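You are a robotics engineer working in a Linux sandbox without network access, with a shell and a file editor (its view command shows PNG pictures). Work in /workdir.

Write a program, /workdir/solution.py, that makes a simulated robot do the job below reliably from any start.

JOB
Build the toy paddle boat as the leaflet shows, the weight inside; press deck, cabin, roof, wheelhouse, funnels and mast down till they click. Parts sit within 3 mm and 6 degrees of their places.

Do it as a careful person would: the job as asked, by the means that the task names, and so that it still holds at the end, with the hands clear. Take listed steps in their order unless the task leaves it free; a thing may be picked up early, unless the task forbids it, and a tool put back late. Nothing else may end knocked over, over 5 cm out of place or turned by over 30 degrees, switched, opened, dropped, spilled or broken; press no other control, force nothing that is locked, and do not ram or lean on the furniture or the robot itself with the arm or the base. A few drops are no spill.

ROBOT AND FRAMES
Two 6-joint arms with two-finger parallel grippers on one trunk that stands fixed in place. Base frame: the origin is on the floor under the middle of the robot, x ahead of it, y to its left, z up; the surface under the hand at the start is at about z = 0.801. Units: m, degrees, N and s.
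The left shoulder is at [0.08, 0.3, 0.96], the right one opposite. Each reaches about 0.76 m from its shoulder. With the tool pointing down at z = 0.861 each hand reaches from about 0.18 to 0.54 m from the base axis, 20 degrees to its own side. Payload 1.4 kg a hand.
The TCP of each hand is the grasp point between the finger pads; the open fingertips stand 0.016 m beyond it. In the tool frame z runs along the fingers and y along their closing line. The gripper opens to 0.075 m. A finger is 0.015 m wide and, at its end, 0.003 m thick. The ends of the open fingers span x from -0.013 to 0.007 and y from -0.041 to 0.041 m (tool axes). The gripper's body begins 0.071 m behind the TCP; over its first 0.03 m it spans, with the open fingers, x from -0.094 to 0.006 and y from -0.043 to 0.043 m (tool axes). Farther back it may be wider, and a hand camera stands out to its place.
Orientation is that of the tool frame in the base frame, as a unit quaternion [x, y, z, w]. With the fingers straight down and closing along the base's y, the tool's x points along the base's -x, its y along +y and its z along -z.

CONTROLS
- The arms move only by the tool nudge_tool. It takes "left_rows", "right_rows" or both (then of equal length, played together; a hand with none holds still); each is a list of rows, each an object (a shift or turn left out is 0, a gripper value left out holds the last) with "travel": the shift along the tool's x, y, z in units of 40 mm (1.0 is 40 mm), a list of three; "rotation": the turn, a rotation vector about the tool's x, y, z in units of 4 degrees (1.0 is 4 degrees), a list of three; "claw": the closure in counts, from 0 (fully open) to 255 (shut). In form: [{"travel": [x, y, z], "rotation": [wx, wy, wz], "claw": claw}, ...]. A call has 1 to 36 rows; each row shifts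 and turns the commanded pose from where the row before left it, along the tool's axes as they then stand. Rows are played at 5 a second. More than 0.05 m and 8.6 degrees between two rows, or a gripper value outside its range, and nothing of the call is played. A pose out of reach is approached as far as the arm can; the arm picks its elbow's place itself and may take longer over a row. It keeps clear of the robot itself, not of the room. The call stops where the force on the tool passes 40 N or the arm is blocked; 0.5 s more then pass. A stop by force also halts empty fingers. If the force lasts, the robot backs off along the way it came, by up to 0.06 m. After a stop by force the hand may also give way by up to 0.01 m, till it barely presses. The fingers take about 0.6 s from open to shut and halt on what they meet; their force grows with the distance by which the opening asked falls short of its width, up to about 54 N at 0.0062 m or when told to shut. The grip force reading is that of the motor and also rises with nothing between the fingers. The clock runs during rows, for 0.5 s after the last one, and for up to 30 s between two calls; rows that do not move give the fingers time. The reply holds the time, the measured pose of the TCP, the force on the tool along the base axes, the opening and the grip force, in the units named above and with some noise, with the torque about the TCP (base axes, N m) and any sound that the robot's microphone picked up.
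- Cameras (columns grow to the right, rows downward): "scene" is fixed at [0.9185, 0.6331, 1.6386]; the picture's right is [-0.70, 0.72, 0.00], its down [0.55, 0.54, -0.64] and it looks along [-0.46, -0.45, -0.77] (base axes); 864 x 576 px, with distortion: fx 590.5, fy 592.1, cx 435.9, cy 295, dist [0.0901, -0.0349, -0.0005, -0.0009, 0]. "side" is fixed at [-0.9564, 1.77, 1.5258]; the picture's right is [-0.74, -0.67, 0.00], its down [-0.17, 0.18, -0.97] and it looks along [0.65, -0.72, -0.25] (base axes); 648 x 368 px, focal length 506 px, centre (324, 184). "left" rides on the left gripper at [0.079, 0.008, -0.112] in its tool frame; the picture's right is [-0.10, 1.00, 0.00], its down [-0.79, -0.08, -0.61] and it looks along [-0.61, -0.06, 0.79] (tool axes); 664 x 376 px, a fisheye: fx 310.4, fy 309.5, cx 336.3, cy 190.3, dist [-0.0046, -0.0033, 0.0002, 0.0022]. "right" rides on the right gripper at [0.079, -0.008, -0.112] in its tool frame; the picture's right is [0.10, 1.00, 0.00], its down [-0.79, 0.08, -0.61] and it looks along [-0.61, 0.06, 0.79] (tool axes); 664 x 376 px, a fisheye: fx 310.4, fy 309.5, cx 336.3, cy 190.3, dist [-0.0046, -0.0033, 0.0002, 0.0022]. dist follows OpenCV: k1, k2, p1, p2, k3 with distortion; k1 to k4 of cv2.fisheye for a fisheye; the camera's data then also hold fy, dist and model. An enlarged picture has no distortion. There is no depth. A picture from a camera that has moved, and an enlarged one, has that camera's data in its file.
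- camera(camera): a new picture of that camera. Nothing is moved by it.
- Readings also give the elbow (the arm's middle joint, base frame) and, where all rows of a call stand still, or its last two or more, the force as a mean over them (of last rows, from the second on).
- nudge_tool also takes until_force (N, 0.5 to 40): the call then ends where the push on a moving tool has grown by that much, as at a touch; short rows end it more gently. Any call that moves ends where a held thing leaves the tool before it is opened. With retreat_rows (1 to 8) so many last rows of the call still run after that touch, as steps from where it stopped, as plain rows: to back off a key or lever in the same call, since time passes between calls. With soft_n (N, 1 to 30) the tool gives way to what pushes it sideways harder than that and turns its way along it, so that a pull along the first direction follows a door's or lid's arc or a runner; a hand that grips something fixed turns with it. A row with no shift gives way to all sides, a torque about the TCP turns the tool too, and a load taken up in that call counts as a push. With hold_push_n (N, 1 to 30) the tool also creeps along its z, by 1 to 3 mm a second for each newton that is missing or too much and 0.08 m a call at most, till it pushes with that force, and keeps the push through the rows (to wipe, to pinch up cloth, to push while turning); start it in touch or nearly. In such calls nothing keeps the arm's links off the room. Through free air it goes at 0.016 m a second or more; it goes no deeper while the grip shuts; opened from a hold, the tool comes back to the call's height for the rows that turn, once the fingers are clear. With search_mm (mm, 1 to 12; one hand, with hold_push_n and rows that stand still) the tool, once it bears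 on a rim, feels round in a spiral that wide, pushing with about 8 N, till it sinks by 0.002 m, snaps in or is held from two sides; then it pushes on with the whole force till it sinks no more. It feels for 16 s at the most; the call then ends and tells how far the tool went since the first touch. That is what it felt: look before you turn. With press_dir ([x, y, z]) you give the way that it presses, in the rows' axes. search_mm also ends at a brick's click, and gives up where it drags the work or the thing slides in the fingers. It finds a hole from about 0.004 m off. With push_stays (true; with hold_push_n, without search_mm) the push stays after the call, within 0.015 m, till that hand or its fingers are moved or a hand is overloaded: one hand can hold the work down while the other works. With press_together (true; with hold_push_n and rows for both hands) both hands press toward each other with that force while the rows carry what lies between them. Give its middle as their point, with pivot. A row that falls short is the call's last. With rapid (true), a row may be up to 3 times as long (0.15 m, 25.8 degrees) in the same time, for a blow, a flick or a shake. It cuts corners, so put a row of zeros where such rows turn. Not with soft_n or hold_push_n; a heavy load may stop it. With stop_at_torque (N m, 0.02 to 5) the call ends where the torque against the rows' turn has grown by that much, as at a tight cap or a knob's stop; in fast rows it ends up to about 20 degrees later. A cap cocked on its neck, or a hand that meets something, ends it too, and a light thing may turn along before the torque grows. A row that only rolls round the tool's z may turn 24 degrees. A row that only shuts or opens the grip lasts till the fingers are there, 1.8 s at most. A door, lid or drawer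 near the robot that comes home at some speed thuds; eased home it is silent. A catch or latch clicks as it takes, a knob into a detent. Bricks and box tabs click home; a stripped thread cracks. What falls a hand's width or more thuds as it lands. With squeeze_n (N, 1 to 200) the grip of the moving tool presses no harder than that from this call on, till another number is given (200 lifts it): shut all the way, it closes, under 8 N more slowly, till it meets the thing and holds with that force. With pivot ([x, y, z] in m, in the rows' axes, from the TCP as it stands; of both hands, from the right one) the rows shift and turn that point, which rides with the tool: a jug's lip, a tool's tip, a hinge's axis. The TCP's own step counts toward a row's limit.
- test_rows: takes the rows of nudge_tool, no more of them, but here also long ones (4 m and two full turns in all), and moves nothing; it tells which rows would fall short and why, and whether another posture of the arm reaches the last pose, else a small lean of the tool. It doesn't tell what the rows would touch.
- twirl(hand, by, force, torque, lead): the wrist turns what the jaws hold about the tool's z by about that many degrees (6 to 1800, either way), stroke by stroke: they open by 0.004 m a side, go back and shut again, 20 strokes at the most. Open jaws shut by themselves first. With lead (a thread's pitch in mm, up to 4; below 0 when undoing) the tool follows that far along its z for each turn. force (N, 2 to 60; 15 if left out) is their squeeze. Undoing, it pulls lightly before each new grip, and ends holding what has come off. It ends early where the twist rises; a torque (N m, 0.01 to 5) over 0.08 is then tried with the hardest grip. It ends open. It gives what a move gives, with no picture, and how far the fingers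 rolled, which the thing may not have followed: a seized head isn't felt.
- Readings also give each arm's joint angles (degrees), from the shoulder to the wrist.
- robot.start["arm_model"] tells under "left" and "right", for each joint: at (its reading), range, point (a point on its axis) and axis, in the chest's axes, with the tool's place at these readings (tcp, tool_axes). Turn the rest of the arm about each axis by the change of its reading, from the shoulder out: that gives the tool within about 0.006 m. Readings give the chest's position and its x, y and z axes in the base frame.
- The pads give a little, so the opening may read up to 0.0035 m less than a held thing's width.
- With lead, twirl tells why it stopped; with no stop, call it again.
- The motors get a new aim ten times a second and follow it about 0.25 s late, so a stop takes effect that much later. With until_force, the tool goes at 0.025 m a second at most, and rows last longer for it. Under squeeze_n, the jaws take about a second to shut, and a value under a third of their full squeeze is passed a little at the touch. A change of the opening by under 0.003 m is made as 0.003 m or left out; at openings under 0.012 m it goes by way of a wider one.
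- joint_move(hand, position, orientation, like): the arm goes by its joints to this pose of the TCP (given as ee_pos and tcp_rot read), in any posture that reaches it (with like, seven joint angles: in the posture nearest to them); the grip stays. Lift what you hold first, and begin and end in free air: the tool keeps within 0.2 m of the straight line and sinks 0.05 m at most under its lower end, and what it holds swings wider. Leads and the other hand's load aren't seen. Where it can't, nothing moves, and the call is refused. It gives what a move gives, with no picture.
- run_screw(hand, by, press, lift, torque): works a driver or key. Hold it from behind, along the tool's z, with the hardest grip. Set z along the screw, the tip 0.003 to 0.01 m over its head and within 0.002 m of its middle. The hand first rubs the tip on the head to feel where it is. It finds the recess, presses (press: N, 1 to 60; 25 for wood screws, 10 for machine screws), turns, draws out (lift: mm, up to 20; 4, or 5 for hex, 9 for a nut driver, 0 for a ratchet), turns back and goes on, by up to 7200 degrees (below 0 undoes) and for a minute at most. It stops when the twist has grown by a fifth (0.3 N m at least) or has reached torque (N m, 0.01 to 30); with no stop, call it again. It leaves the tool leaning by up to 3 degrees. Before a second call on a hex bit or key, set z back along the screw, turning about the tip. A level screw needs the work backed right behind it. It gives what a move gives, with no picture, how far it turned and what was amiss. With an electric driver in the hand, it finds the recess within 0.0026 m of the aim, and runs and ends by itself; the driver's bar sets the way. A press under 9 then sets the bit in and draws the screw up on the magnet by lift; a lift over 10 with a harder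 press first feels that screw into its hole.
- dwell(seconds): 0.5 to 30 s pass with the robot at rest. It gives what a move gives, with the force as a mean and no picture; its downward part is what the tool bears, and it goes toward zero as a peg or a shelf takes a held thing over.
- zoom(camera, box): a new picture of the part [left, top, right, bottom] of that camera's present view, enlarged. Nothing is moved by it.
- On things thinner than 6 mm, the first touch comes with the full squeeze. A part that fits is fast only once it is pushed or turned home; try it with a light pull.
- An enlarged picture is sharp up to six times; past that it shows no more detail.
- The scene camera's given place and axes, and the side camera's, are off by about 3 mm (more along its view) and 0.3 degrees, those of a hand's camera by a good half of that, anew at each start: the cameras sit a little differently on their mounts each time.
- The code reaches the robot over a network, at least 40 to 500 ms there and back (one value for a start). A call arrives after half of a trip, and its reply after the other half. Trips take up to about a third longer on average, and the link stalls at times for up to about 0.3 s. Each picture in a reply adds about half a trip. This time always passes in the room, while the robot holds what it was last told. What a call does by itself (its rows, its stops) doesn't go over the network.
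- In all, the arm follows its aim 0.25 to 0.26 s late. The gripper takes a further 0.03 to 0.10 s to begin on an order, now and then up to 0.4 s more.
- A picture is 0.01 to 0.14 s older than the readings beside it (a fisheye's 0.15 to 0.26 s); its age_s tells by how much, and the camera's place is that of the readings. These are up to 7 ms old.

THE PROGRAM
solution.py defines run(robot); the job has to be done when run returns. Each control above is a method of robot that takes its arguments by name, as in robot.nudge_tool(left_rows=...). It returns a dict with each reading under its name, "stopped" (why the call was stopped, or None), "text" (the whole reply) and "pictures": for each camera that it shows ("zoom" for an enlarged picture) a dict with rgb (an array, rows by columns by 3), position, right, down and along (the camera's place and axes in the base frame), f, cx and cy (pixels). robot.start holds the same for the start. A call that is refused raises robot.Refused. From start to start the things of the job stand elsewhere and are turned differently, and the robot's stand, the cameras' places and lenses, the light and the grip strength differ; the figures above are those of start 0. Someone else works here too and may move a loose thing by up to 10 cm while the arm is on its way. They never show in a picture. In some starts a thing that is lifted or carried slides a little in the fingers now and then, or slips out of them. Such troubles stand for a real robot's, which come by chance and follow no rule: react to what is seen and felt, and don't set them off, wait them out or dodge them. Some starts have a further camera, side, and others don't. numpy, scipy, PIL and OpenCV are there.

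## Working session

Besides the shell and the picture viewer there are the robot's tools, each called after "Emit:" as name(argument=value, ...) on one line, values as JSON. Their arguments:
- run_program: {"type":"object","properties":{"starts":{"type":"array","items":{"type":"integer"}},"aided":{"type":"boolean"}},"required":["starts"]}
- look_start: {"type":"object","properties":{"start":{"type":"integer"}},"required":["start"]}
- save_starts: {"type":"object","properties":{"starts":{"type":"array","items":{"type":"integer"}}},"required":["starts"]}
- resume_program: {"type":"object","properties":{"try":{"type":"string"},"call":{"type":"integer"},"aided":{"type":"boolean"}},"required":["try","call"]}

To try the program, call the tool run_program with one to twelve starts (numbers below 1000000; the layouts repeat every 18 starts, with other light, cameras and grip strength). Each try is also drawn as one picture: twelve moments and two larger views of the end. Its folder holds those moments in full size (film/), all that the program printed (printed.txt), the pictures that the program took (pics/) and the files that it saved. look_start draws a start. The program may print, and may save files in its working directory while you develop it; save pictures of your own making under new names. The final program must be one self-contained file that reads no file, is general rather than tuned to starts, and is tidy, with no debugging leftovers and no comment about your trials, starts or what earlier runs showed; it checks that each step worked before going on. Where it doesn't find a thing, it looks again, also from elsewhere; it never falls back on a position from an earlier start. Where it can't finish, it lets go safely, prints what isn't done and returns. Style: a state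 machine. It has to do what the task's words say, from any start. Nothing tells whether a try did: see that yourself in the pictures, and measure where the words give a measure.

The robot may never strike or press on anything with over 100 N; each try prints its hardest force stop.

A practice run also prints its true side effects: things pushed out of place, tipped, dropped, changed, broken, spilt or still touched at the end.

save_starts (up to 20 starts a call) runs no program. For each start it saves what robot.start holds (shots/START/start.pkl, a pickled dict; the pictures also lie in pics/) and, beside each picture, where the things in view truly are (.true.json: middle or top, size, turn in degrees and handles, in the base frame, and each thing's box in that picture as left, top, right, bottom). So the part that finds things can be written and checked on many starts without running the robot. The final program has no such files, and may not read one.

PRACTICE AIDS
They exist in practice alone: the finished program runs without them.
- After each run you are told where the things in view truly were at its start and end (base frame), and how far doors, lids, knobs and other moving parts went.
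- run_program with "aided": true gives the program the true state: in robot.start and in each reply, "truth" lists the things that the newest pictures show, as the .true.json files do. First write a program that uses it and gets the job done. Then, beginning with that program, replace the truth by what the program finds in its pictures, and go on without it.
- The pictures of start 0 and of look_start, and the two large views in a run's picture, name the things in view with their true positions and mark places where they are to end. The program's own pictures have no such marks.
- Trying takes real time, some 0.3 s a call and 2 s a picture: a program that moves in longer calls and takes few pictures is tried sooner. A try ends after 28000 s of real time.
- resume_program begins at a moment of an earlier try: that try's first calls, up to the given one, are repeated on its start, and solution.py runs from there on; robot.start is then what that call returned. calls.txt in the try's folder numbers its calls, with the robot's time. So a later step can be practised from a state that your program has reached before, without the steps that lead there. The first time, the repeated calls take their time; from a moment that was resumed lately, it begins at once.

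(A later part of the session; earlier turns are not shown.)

View /workdir/v/a.png

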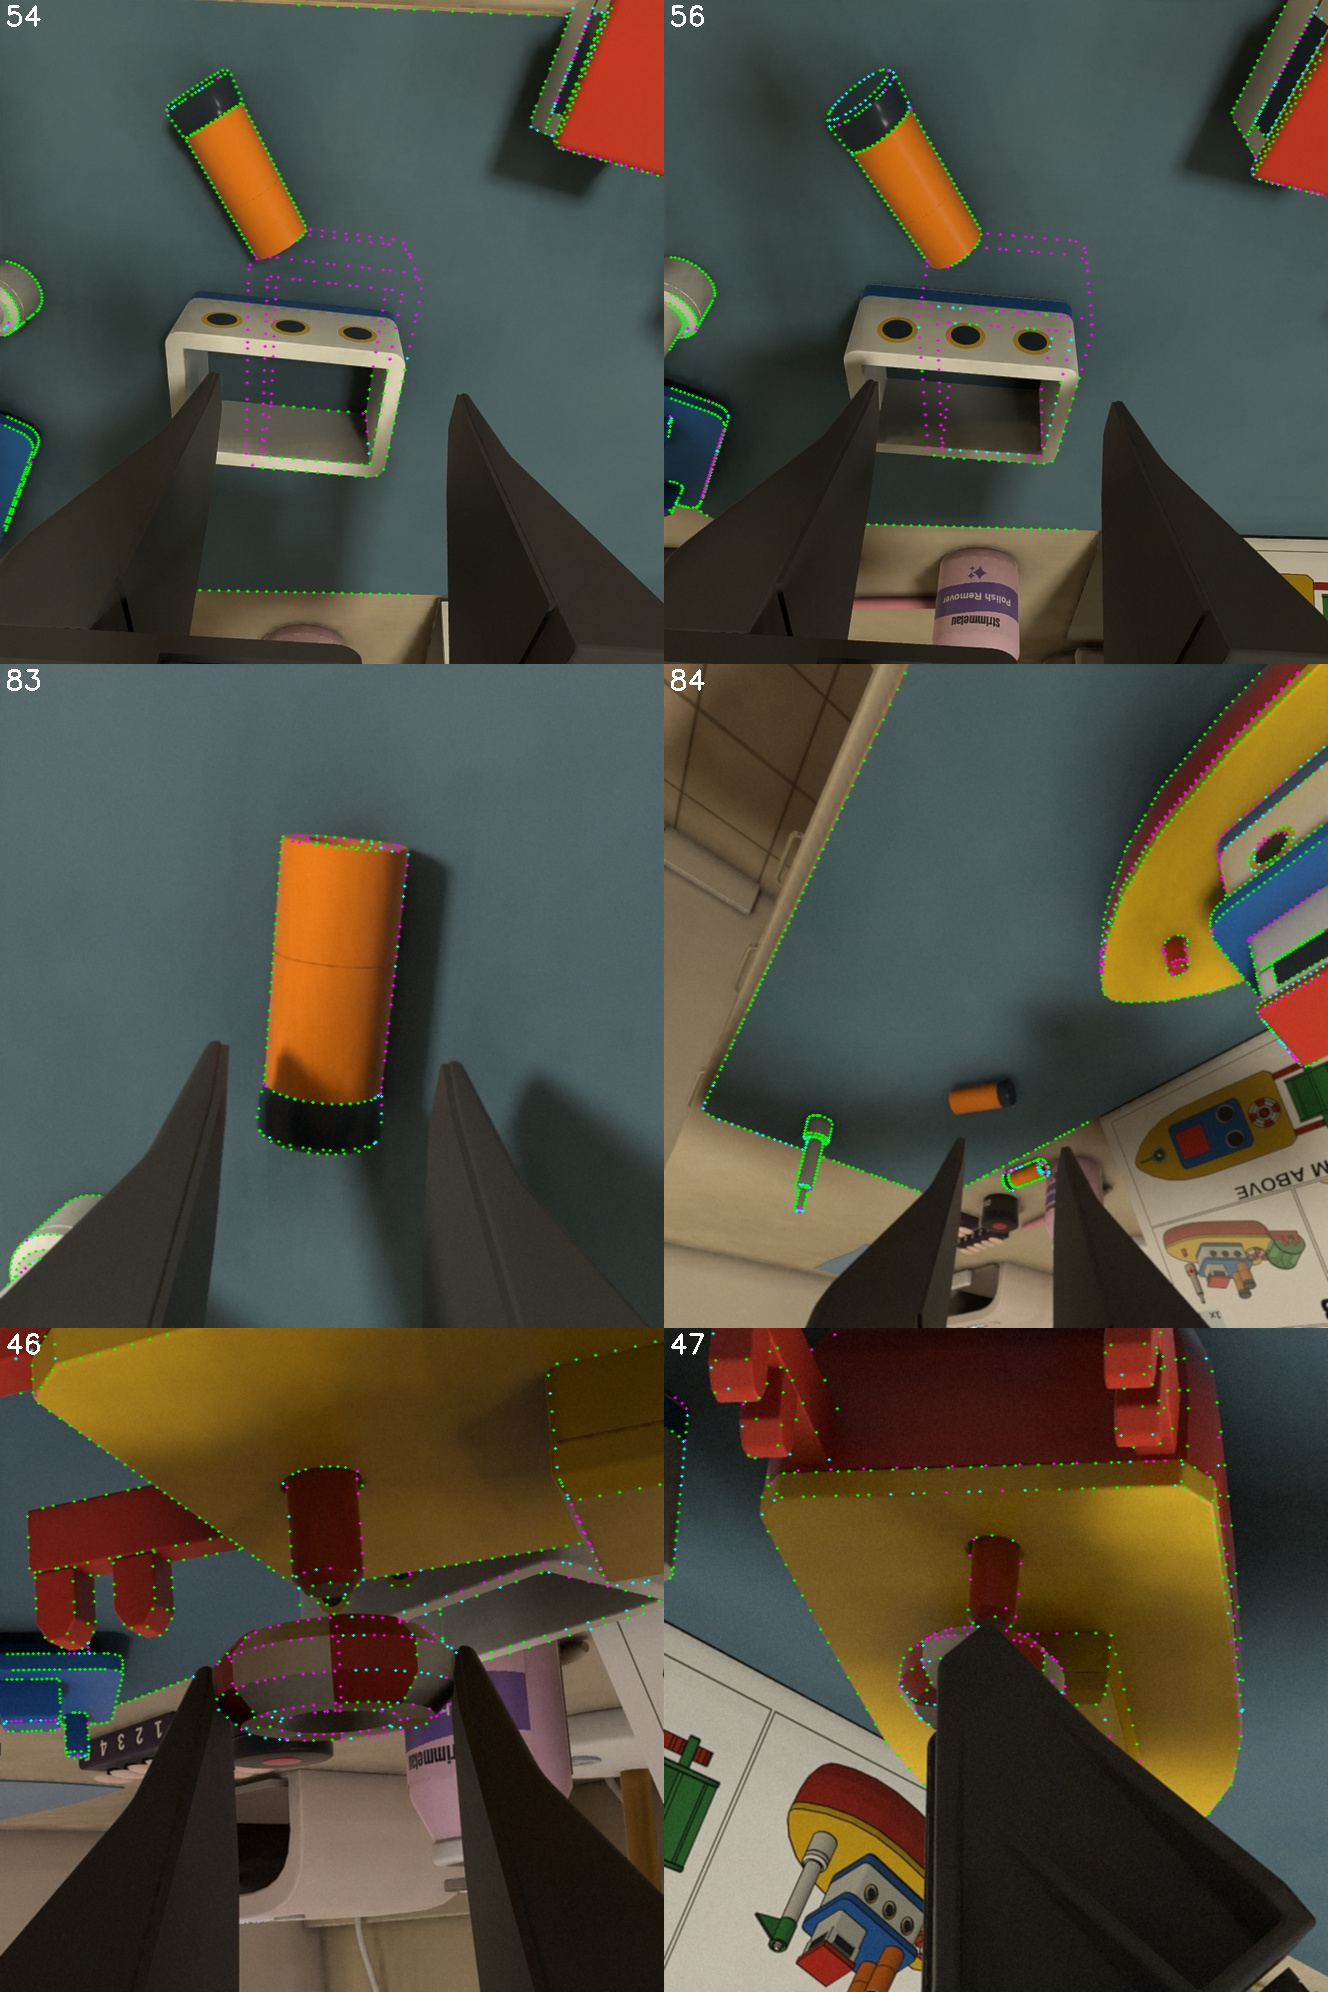

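```bash
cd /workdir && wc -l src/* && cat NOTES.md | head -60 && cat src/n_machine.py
```

```text
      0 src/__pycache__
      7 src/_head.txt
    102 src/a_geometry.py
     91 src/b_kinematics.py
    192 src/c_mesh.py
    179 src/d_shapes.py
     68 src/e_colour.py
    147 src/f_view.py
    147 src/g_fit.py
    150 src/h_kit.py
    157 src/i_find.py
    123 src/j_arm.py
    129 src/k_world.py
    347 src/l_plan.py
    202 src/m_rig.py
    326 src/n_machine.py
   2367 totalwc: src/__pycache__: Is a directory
```

```bash
cd /workdir && cat src/m_rig.py
```

```text
from l_plan import *  # build: drop


# ----------------------------------------------------------------------------
# Moving the arms and taking pictures
# ----------------------------------------------------------------------------

ROW_TRAVEL, ROW_TURN, MOST_ROWS = 0.04, 4 * DEG, 36
SQUEEZE, PUSHES, MOST_TRIM = 40, (9, 15, 20, 25, 30, 34), spread([8, 8, 12], 1.5)


class Setback(Exception):
    """A move or a step did not come out as it should."""


def lookout(arm, outwards=-8):
    """A high posture from which the hand's camera has the counter in view."""
    return np.radians([outwards * SIDE[arm.name], 8, 72, 85, 0, 0])


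def rows_through(arm, aims):
    """The rows that take the command through these postures, rounded as the robot plays them, and where they leave it."""
    rows, sent = [], arm.sent
    for target in forward(arm.name, aims)[0]:
        for step in straight(sent, target, 0.045):
            change = inverse(sent) @ step
            shift, angles = (change[:3, 3] / MM).round(1) * MM, (turn_vector(change[:3, :3]) / DEG).round(1) * DEG
            rows.append({"travel": (shift / ROW_TRAVEL).tolist(), "rotation": (angles / ROW_TURN).tolist()})
            sent = sent @ pose(turn(angles), shift)
    return rows, sent


class Rig:
    def __init__(self, robot, world):
        self.robot, self.world = robot, world
        self.snapped = self.popped = False

    def send(self, arm, rows, **options):
        cut_short = False
        for first in range(0, len(rows), MOST_ROWS):
            try:
                reply = self.robot.nudge_tool(**{f"{arm.name}_rows": rows[first:first + MOST_ROWS]}, **options)
            except self.robot.Refused:
                arm.halt()
                raise
            for each in self.world.arms:
                each.read(reply)
            heard = str(reply.get("heard"))
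            snapped, popped = "snap" in heard or "click" in heard, "pop" in heard
            self.snapped, self.popped = self.snapped or snapped, popped or self.popped and not snapped
            cut_short |= "short by" in reply["text"]
            if reply["stopped"]:
                arm.halt()
                raise Setback(f"the {arm.name} arm was {reply['stopped']}")
        if cut_short:
            arm.halt()

    def listen(self):
        """From now on, note whether a part snaps home, and whether one pops loose after that."""
        self.snapped = self.popped = False

    def command(self, arm, aims, **options):
        """Send the arm's command through these postures, and let the arm come to rest."""
        aims = np.clip(aims, JOINT_LOW, JOINT_HIGH)
        (rows, arm.sent), arm.aim = rows_through(arm, aims), aims[-1]
        self.send(arm, rows + [{}], **options)

    def allows(self, arm, aims):
        return "short by" not in self.robot.test_rows(**{f"{arm.name}_rows": rows_through(arm, aims)[0]})["text"]

    def follow(self, arm, way):
        arm.target, arm.trim = way[-1], np.zeros(6)
        self.command(arm, way)

    def lead(self, arm, tools):
        """Take the tool through these poses, leading it by the arm's trim."""
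        way = arm.nearest_joints(tools)
        arm.target = way[-1]
        self.command(arm, solve_joints(arm.name, nudged(forward(arm.name, way)[0], arm.trim))[0])
        trace("      move", arm.name, len(way), "miss", mmdeg(difference(arm.tool(arm.q), tools[-1])), "trim", mmdeg(arm.trim), "F", arm.force)  # dev

    def slide(self, arm, tool, pitch=0.008):
        """Take the tool straight to a pose, by so many metres a row."""
        self.lead(arm, straight(arm.tool(arm.target), tool, pitch))

    def ease(self, arm, tool):
        """A step through free air. The joints trail alike while they keep going one way, so the lag is the next trim."""
        self.slide(arm, tool, 0.003)
        lag = difference(*forward(arm.name, [arm.aim, arm.q])[0])
        arm.trim = np.clip(0.2 * arm.trim + 0.8 * lag, -MOST_TRIM, MOST_TRIM)

    def settle(self, arm, tool):
        """Lead the tool on while it stays short of a pose; returns the step that is left, in the tool's axes."""
        for tries_left in (2, 1, 0):
            miss = difference(inverse(arm.hand.pose) @ tool, np.eye(4))
            if not tries_left or miss[2] < 1.3 * MM and length(miss[:2]) < 2.2 * MM:
                return miss
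            self.ease(arm, tool)

    def feel_in(self, arm, tool):
        """Take the tool down to a pose; where what it holds lands on a rim, stir till it sinks. Tells whether it did."""
        self.slide(arm, tool, 0.0025)
        for radius in (1.8 * MM, 2.8 * MM, 3.8 * MM, None):
            miss = (arm.hand.pose - tool)[:3, 3]
            if miss[2] < 3 * MM or not radius:
                return miss[2] < 3 * MM
            trace("  stir", miss / MM, arm.force)  # dev
            arm.trim[:3] -= np.r_[0.7 * miss[:2], MM]
            self.lead(arm, shifted(tool, np.vstack([level(circle(radius, sides=9), 0), np.zeros(3)])))

    def lower(self, arm, tool):
        """Take the tool down to a pose, leading it on while it stays short; returns how far above the pose it ends."""
        for lead in (4 * MM, 3 * MM, 0):
            self.slide(arm, tool, 0.0025)
            above = (arm.hand.pose - tool)[2, 3]
            if above < 1.5 * MM:
                break
            arm.trim[2] -= min(above, lead)
        return above

    def withdraw(self, arm, tool):
        """Take the tool up to a pose; on the way up it trails lower than on the way down."""
        arm.trim = spread([0, 0, 5], 0)
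        self.slide(arm, tool)

    def push_down(self, arm):
        """Press down, harder by steps, till it clicks. The soft joints are wound up so as not to push sideways."""
        relaxed, top = arm.aim, arm.hand.pose[:3, 3]
        for force in PUSHES:
            lead = wind_up(arm.name, arm.q + arm.errors)
            force = min(force, MOST_WIND_UP / abs(lead).max())
            aims = np.linspace(arm.aim, np.clip(arm.q + force * lead, JOINT_LOW, JOINT_HIGH), 4)[1:]
            if self.snapped or not self.allows(arm, aims):
                break
            self.command(arm, aims, squeeze_n=max(SQUEEZE, 2 * force))
            trace("      pushed %.0f" % force, arm.force, (arm.hand.pose[:3, 3] - top) / MM, "lead %.0f" % (force * abs(lead).max() / DEG))  # dev
            if force not in PUSHES or length(arm.hand.pose[:3, 3] - top) > (8 + 0.6 * force) * MM:
                break
        self.command(arm, np.linspace(arm.aim, relaxed, 6)[1:])

    def set_opening(self, arm, opening):
        if abs(arm.width - opening) > 2 * MM:
            self.send(arm, [{"claw": round(255 * (1 - opening / OPEN))}], squeeze_n=SQUEEZE)
            trace("      opening", opening / MM, arm.width / MM)  # dev
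        if arm.width < opening - 5 * MM:
            self.send(arm, [{}] * 3)
            self.send(arm, [{"claw": round(255 * (1 - (arm.width - MM) / OPEN))}])

    def unload(self, arm):
        """Lower what the hand holds till it rests on something, and let go of it."""
        for _ in range(60):
            goal = shifted(arm.tool(arm.target), -Z * 6 * MM)
            self.slide(arm, goal)
            if (arm.hand.pose - goal)[2, 3] > 5 * MM:
                break
        self.set_opening(arm, min(arm.width + 0.012, OPEN))
        part, arm.held = arm.held, None
        self.world.place(part, part.pose, self.world.board, spread(5, 10))
        self.withdraw(arm, shifted(arm.hand.pose, Z * 0.05))

    def travel(self, arm, goal):
        """Take the arm to a posture by a free way; the other arm makes room if it has to."""
        room, other = Room(self.world, arm), self.world.other(arm)
        way, shortfall = route(room, goal)
        if shortfall or arm.held is self.world.hull or room.arm_gap(goal) < min(0.05, room.arm_gap(goal, False)):
            self.park(other)
            way, shortfall = route(Room(self.world, arm), goal)
        trace("    travel", arm.name, goal / DEG, "shortfall %.1f" % (shortfall / MM))  # dev
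        if shortfall > 8 * MM:
            raise Setback(f"there is no free way for the {arm.name} arm")
        self.follow(arm, way)

    def park(self, arm):
        if abs(arm.q - lookout(arm, 30)).max() > 5 * DEG:
            self.follow(arm, route(Room(self.world, arm), lookout(arm, 30))[0])

    def snap(self, arm, point, radius):
        picture = self.robot.zoom(camera=arm.name, box=arm.box_round(point, radius))["pictures"]["zoom"]
        return self.world.view(arm, picture)

    def look(self, arms, point, radius):
        return self.world.update([self.snap(arm, point, radius) for arm in arms])

    def aim_camera(self, arm, point, radius, distances, elevations, but=(), unlike=()):
        """Bring the hand's camera where it has a ball in view, from another side than the given eyes; False if it can't."""
        world, room, other = self.world, Room(self.world, arm), self.world.other(arm)
        postures, eyes = viewpoints(room, point, distances, elevations)
        screens = [other.hand, *other.fingers, *other.links(other.q), *[part for part in world.known if part not in but]]
        hidden = np.mean([cast(spot, eyes - spot, screens)[0] < 1 for spot in point + radius * directions(10)], 0)
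        costs = 4 * hidden + 0.25 * abs(postures - arm.q).max(1) + 3 * np.linalg.norm(eyes - point, axis=1)
        costs += 60 * np.maximum(np.minimum(0.055, room.arm_gap(postures, False)) - room.arm_gap(postures), 0)
        for eye in unlike:
            costs += 1.5 * (unit(eyes - point) @ unit(eye - point)) ** 2
        free = (postures[k] for k in np.argsort(costs)[:150] if room.gap(postures[k]) > 0.02)
        for posture in itertools.islice(free, 4):
            way, shortfall = route(room, posture)
            if not shortfall:
                trace("    aim", arm.name, posture / DEG, "of", len(postures))  # dev
                self.follow(arm, way)
                return True
        trace("    NO VIEWPOINT", arm.name, len(postures))  # dev
        return False
```

```bash
cd /workdir && cat src/n_machine.py
```

```text
from m_rig import *  # build: drop


# ----------------------------------------------------------------------------
# The state machine
# ----------------------------------------------------------------------------

class State(Enum):
    SURVEY = auto()
    CHOOSE = auto()
    SEARCH = auto()
    FETCH = auto()
    SET_DOWN = auto()
    FIT = auto()
    PRESS = auto()
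    CHECK = auto()
    RECOVER = auto()
    INSPECT = auto()
    GIVE_UP = auto()
    FINISH = auto()
    END = auto()


AFTER_SETBACK = {State.PRESS: State.CHECK, State.INSPECT: State.FINISH, State.GIVE_UP: State.FINISH, State.FINISH: State.END}
STAND_OFF = 0.045
MOST_ATTEMPTS, MOST_PRESSES, MOST_INSPECTIONS = 12, 3, 3


def backed_off(tool, by=STAND_OFF):
    return shifted(tool, -by * tool[:3, 2])


class Builder:
    """Each state is the method of that name, and returns the next state."""

    def __init__(self, robot):
        self.world = World(robot.start)
        self.rig = Rig(robot, self.world)
        self.part = self.transfer = None
        self.attempts = self.inspections = 0
        self.shunned, self.eyes, self.sought = [], [], set()

    def run(self):
        state = State.SURVEY
        while state is not State.END:
            trace(state.name, self.part and nm(self.part))  # dev
            try:
                state = getattr(self, state.name.lower())()
            except (Setback, self.rig.robot.Refused) as setback:
                trace("SETBACK", setback)  # dev
                print(f"Setback: {setback}")
                state = AFTER_SETBACK.get(state, State.RECOVER)
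        self.report()

    def survey(self):
        """Gauge the cameras, find the board and look along it for the parts."""
        world, rig = self.world, self.rig
        if not world.has_board:
            for arm in world.arms:
                rig.slide(arm, shifted(arm.hand.pose, Z * max(0, 1.0 - arm.hand.pose[2, 3])), 0.03)
                rig.follow(arm, np.linspace(arm.aim, lookout(arm, (-8, 20, -25)[self.attempts % 3]), 8)[1:])
                world.gauge_camera(arm, rig.snap(arm, arm.hand.pose[:3, 3], 0.055))
            views = [rig.snap(arm, apply(arm.camera.pose, (0, -0.5, 1)), 2) for arm in world.arms]
            if not world.locate_board(views):
                raise Setback("the work board is not in view")
            self.spot_all(world.missing[:5], SURE)
        for y in (0.12, 0.37, -0.12, -0.37):
            self.look_over(apply(world.board.pose, (0, y, 0)), 0.18)
        self.spot_all(world.missing, SURE)
        self.confirm(world.missing)
        return State.CHOOSE

    def look_over(self, point, radius, distances=(0.3, 0.36, 0.45)):
        """Look down on a place, with an empty hand if possible and else with the nearer one; returns the outlines seen."""
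        world, rig = self.world, self.rig
        for arm in sorted(world.arms, key=lambda arm: bool(arm.held) + length(point - arm_base(arm.name))):
            other = world.other(arm)
            if not other.held and length(other.hand.pose[:3, 3] - point) < 0.3:
                rig.park(other)
            seen_through = [part for part in world.known if radius > 0.1 or length(part.centre - point) < 0.01]
            if rig.aim_camera(arm, point, radius / 2, distances, (45, 57, 69), seen_through, [arm.camera.pose[:3, 3], point - X]):
                return rig.look([arm], point, radius)
        return []

    def spot_all(self, parts, least):
        return [part for part in parts if self.world.spot(part, self.world.album, least)]

    def confirm(self, parts):
        """Take a close look at whatever may be one of these missing parts."""
        hints = self.spot_all(parts, HINT)
        for part in hints:
            self.world.forget(part)
        for part in hints:
            self.look_over(part.centre, part.shape.radius + 0.05, (0.22, 0.28, 0.36))
            self.spot_all([part], DOUBTFUL)

    def choose(self):
        """Take the leaflet's first open step, and plan the next carry for it."""
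        world = self.world
        part = next((part for part in world.parts[1:] if not part.done), None)
        if part is None:
            return State.INSPECT
        if part is not self.part:
            self.part, self.shunned, self.attempts = part, [], 0
        self.attempts += 1
        if self.attempts > MOST_ATTEMPTS:
            return State.GIVE_UP
        self.sought -= {part, world.hull}
        if set(world.missing) - self.sought:
            return State.SEARCH
        transfer = next_transfer(world, part, self.shunned)
        if transfer is None:
            world.forget(part)
            return State.GIVE_UP if world.holder else State.CHOOSE
        self.transfer = transfer
        trace("  PLAN", nm(transfer.part), transfer.arm.name, "cost %.1f width %.0f" % (transfer.cost, transfer.grip.width / MM), "to", nm(transfer.onto), np.degrees(np.arccos([-(T @ transfer.grasp)[2, 2] * .9999 for T in (transfer.part.pose, transfer.goal)])), np.array([transfer.opening_before, transfer.opening_after]) / MM)  # dev
        return self.carry() if world.holder else State.FETCH

    def carry(self):
        return State.SET_DOWN if self.transfer.onto is self.world.board else State.FIT

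    def search(self):
        """Look for a missing part where it was last seen, then all along the board."""
        world = self.world
        part = next(part for part in world.missing if part not in self.sought)
        self.sought.add(part)
        world.album.clear()
        places = [apply(world.board.pose, (0, y + RANDOM.uniform(-0.03, 0.03), 0)) for y in np.linspace(-0.4, 0.4, 5)]
        for place in sorted(places, key=lambda place: length(place - part.centre)):
            self.look_over(place, 0.18)
            if not self.spot_all([part], SURE):
                self.confirm([part])
            if world.knows(part):
                break
        else:
            self.spot_all([part], LIKELY)
        self.spot_all(world.missing, SURE)
        self.sought &= set(world.missing)
        return State.CHOOSE

    def fetch(self):
        """Come up to the part, looking at it twice on the way, grip it and lift it."""
        world, rig, transfer = self.world, self.rig, self.transfer
        arm, part = transfer.arm, transfer.part
        planned = part.pose @ transfer.grasp
        rig.set_opening(arm, transfer.opening_before)
        rig.travel(arm, arm.nearest_joints(backed_off(planned)))
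        world.belief.loosen(part, spread([2, 2, 0.5], [1, 1, 3]))
        for margin, distances in ((0.06, (0.03, 0.018)), (0.025, (0.008, 0))):
            shown = agreement(rig.look([arm], part.centre, part.shape.radius + margin), part)
            if shown < SURE and part.parent in (world.board, None):
                world.spot(part, world.album[-1:], max(shown, LIKELY))
            if not world.knows(part) or part.kind.distance(part.pose, planned @ inverse(transfer.grasp), spread(12, 12)) > 1:
                trace("  MOVED", mmdeg(difference(part.pose @ transfer.grasp, planned)))  # dev
                rig.withdraw(arm, backed_off(planned))
                return State.CHOOSE
            for distance in distances:
                rig.ease(arm, backed_off(part.pose @ transfer.grasp, distance))
        miss = rig.settle(arm, part.pose @ transfer.grasp)
        trace("  grasp miss", mmdeg(miss))  # dev
        self.shunned.append(planned)
        if max(*abs(miss[:2]), miss[2]) > 4 * MM:
            raise Setback(f"something keeps the hand from the {part.kind.name}")
        rig.set_opening(arm, 0)
        if not transfer.grip.fits(arm.width):
            raise Setback(f"the fingers missed the {part.kind.name}")
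        arm.held = part
        in_hand = nudged(np.eye(4), miss * (1, 0, 1, 0, 1, 0)) @ inverse(transfer.grasp)
        world.place(part, arm.hand.pose @ in_hand, arm.hand, spread([1.5, 0.7, 1.5], 2.5))
        if part.presses and transfer.onto is part.support and part.is_near_seat(spread(5, 12)):
            self.eyes = [arm]
            rig.listen()
            return State.PRESS
        rig.withdraw(arm, shifted(arm.hand.pose, Z * 0.035))
        return self.carry()

    def over(self, height):
        """The tool's pose with the held part so high above its goal."""
        if not self.world.knows(self.transfer.onto):
            raise Setback("the boat is not where it was")
        return shifted(self.transfer.goal, Z * height) @ inverse(self.transfer.part.local)

    def let_go(self):
        transfer, arm = self.transfer, self.transfer.arm
        self.rig.set_opening(arm, transfer.opening_after)
        arm.held = None
        self.world.place(transfer.part, transfer.goal, transfer.onto, spread(1.5, 3))
        self.rig.withdraw(arm, backed_off(arm.hand.pose))

    def set_down(self):
        """Put the held part on a free place on the board."""
        rig, part, arm = self.rig, self.transfer.part, self.transfer.arm
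        rig.travel(arm, arm.nearest_joints(self.over(0.025)))
        rig.look([arm], part.centre, 0.15)
        for height in (12, 4):
            rig.ease(arm, self.over(height * MM))
        rig.slide(arm, self.over(-2 * MM), 0.002)
        self.let_go()
        rig.look([arm], part.centre, part.shape.radius + 0.05)
        return State.CHOOSE

    def fit(self):
        """Line the held part up over its seat, watched by both hands' cameras, and slide it on."""
        world, rig, transfer = self.world, self.rig, self.transfer
        arm, part = transfer.arm, transfer.part
        kind, other = part.kind, world.other(arm)
        rig.travel(arm, arm.nearest_joints(self.over(kind.depth + 0.03)))
        mouth, radius = transfer.goal[:3, 3] + Z * kind.depth, part.shape.radius + 0.025
        watched = rig.aim_camera(other, mouth + Z * 0.012, 0.012, (0.2, 0.26, 0.33, 0.42), (15, 25, 35, 50), [part], [arm.camera.pose[:3, 3]])
        self.eyes = [arm, other] if watched else [arm]
        world.belief.loosen(part, spread([2, 0.3, 2], [1, 4, 1]))
        rig.look(self.eyes, mouth, 0.12)
        for _ in range(3):
            trace("  in hand", mmdeg(difference(part.local, inverse(transfer.grasp))))  # dev
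            if kind.distance(part.local, inverse(transfer.grasp), spread(7, 9)) > 1:
                return State.CHOOSE
            for height in (18, 12):
                rig.ease(arm, self.over(kind.depth + height * MM))
            rig.look(self.eyes, mouth + Z * 0.015, radius)
            for height in (7, 3):
                rig.ease(arm, self.over(kind.depth + height * MM))
            rig.look(self.eyes, mouth + Z * 0.01, radius)
            miss = difference(part.pose, shifted(transfer.goal, Z * kind.depth))
            trace("  above", mmdeg(miss))  # dev
            if length(miss[:2]) < 2.5 * MM and rig.feel_in(arm, self.over(kind.depth - 7.5 * MM)):
                rig.listen()
                rig.lower(arm, self.over(kind.drop or 3 * MM))
                trace("  down", mmdeg(difference(part.pose, transfer.goal)))  # dev
                return State.PRESS if kind.clicks else State.CHECK
            trace("  AGAIN", mmdeg(difference(part.pose, shifted(transfer.goal, Z * kind.depth))))  # dev
            rig.withdraw(arm, self.over(kind.depth + 0.03))
            world.belief.loosen(part, spread(1, 2))
        self.shunned.append(self.over(kind.drop))
        raise Setback(f"the {kind.name} does not go onto its seat")

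    def press(self):
        """Press the held part down till it clicks. If something pops loose, ease the part up and press anew."""
        world, rig, arm = self.world, self.rig, self.transfer.arm
        self.part.presses += 1
        room, wound = Room(world, arm), arm.q + FIRM_PUSH * wind_up(arm.name, arm.q)
        if room.arm_gap(wound) < min(0.03, room.arm_gap(wound, False)):
            rig.park(world.other(arm))
            self.eyes = [arm]
        rig.push_down(arm)
        self.part.clicked = rig.snapped and not rig.popped
        for _ in range(2):
            if rig.popped:
                rig.listen()
                rig.withdraw(arm, self.over(3 * MM))
                rig.push_down(arm)
                self.part.clicked = not rig.popped
        return State.CHECK

    def check(self):
        """Let go, and see whether the part sits as it should."""
        part = self.part
        self.let_go()
        edges = self.rig.look(self.eyes, part.centre, part.shape.radius + 0.04)
        trace("  CHECKED", nm(part), part.clicked, "%.2f" % agreement(edges, part), mmdeg(difference(part.pose, self.transfer.goal)), true_place(part))  # dev
        seated = self.world.knows(part) and agreement(edges, part) > LIKELY and part.is_near_seat(SEATED)
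        part.done = part.clicked or seated and (part.presses >= MOST_PRESSES or not part.kind.clicks)
        if part.clicked:
            self.world.place(part, self.transfer.goal, part.support, spread(0.4, 0.7))
        return State.CHOOSE

    def recover(self):
        """Draw the hand back from whatever it met, and see whether it still holds its part."""
        world, rig = self.world, self.rig
        self.attempts += 1
        if self.attempts > MOST_ATTEMPTS:
            return State.GIVE_UP
        if self.transfer is None:
            return State.SURVEY
        arm, grip, part = self.transfer.arm, self.transfer.grip, self.transfer.part
        rig.send(arm, [{}] * 3)
        if arm.held and grip.fits(arm.width):
            rig.withdraw(arm, shifted(arm.hand.pose, Z * 0.02))
            return State.CHOOSE
        if arm.held:
            arm.held = None
            world.forget(part)
        rig.set_opening(arm, self.transfer.opening_before)
        rig.withdraw(arm, backed_off(arm.hand.pose))
        return State.CHOOSE

    def inspect(self):
        """Look over both ends of the finished boat; a part that has left its seat is an open step again."""
        world = self.world
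        self.inspections += 1
        loose = [part for part in world.parts[2:] if not part.clicked]
        for part in loose:
            part.done = False
            world.belief.loosen(part, spread(1, 2))
        for x in (BOW_PEG, STERN_PEG):
            self.look_over(apply(world.hull.pose, (x * MM, 0, 0.07)), 0.09, (0.22, 0.28, 0.36))
        for part in loose:
            part.done = part.parent is part.support and part.is_near_seat(1.2 * SEATED)
            trace("  INSPECTED", nm(part), part.done, true_place(part))  # dev
        return State.FINISH if all(part.done for part in loose) or self.inspections >= MOST_INSPECTIONS else State.CHOOSE

    def give_up(self):
        """Put down what is still held: on a free place if one is in reach, else on whatever lies under it."""
        world, arm = self.world, self.world.holder
        self.transfer = arm and GripPlanner(world, arm.held, []).by_the_board(lambda place: 0)
        if self.transfer:
            self.set_down()
        return State.FINISH

    def finish(self):
        """Take the hands clear."""
        for arm in self.world.arms:
            if arm.held:
                self.rig.unload(arm)
        for arm in self.world.arms if self.world.has_board else []:
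            self.rig.park(arm)
        return State.END

    def report(self):
        parts = self.world.parts[1:]
        faults = [f"the {part.kind.name} is not on its seat" for part in parts if not part.done]
        faults += [f"the {part.kind.name} was not heard to click" for part in parts if part.done and part.kind.clicks > part.clicked]
        print(f"Not done: {'; '.join(faults)}." if faults else "The boat is built.")


def run(robot):
    Builder(robot).run()
```

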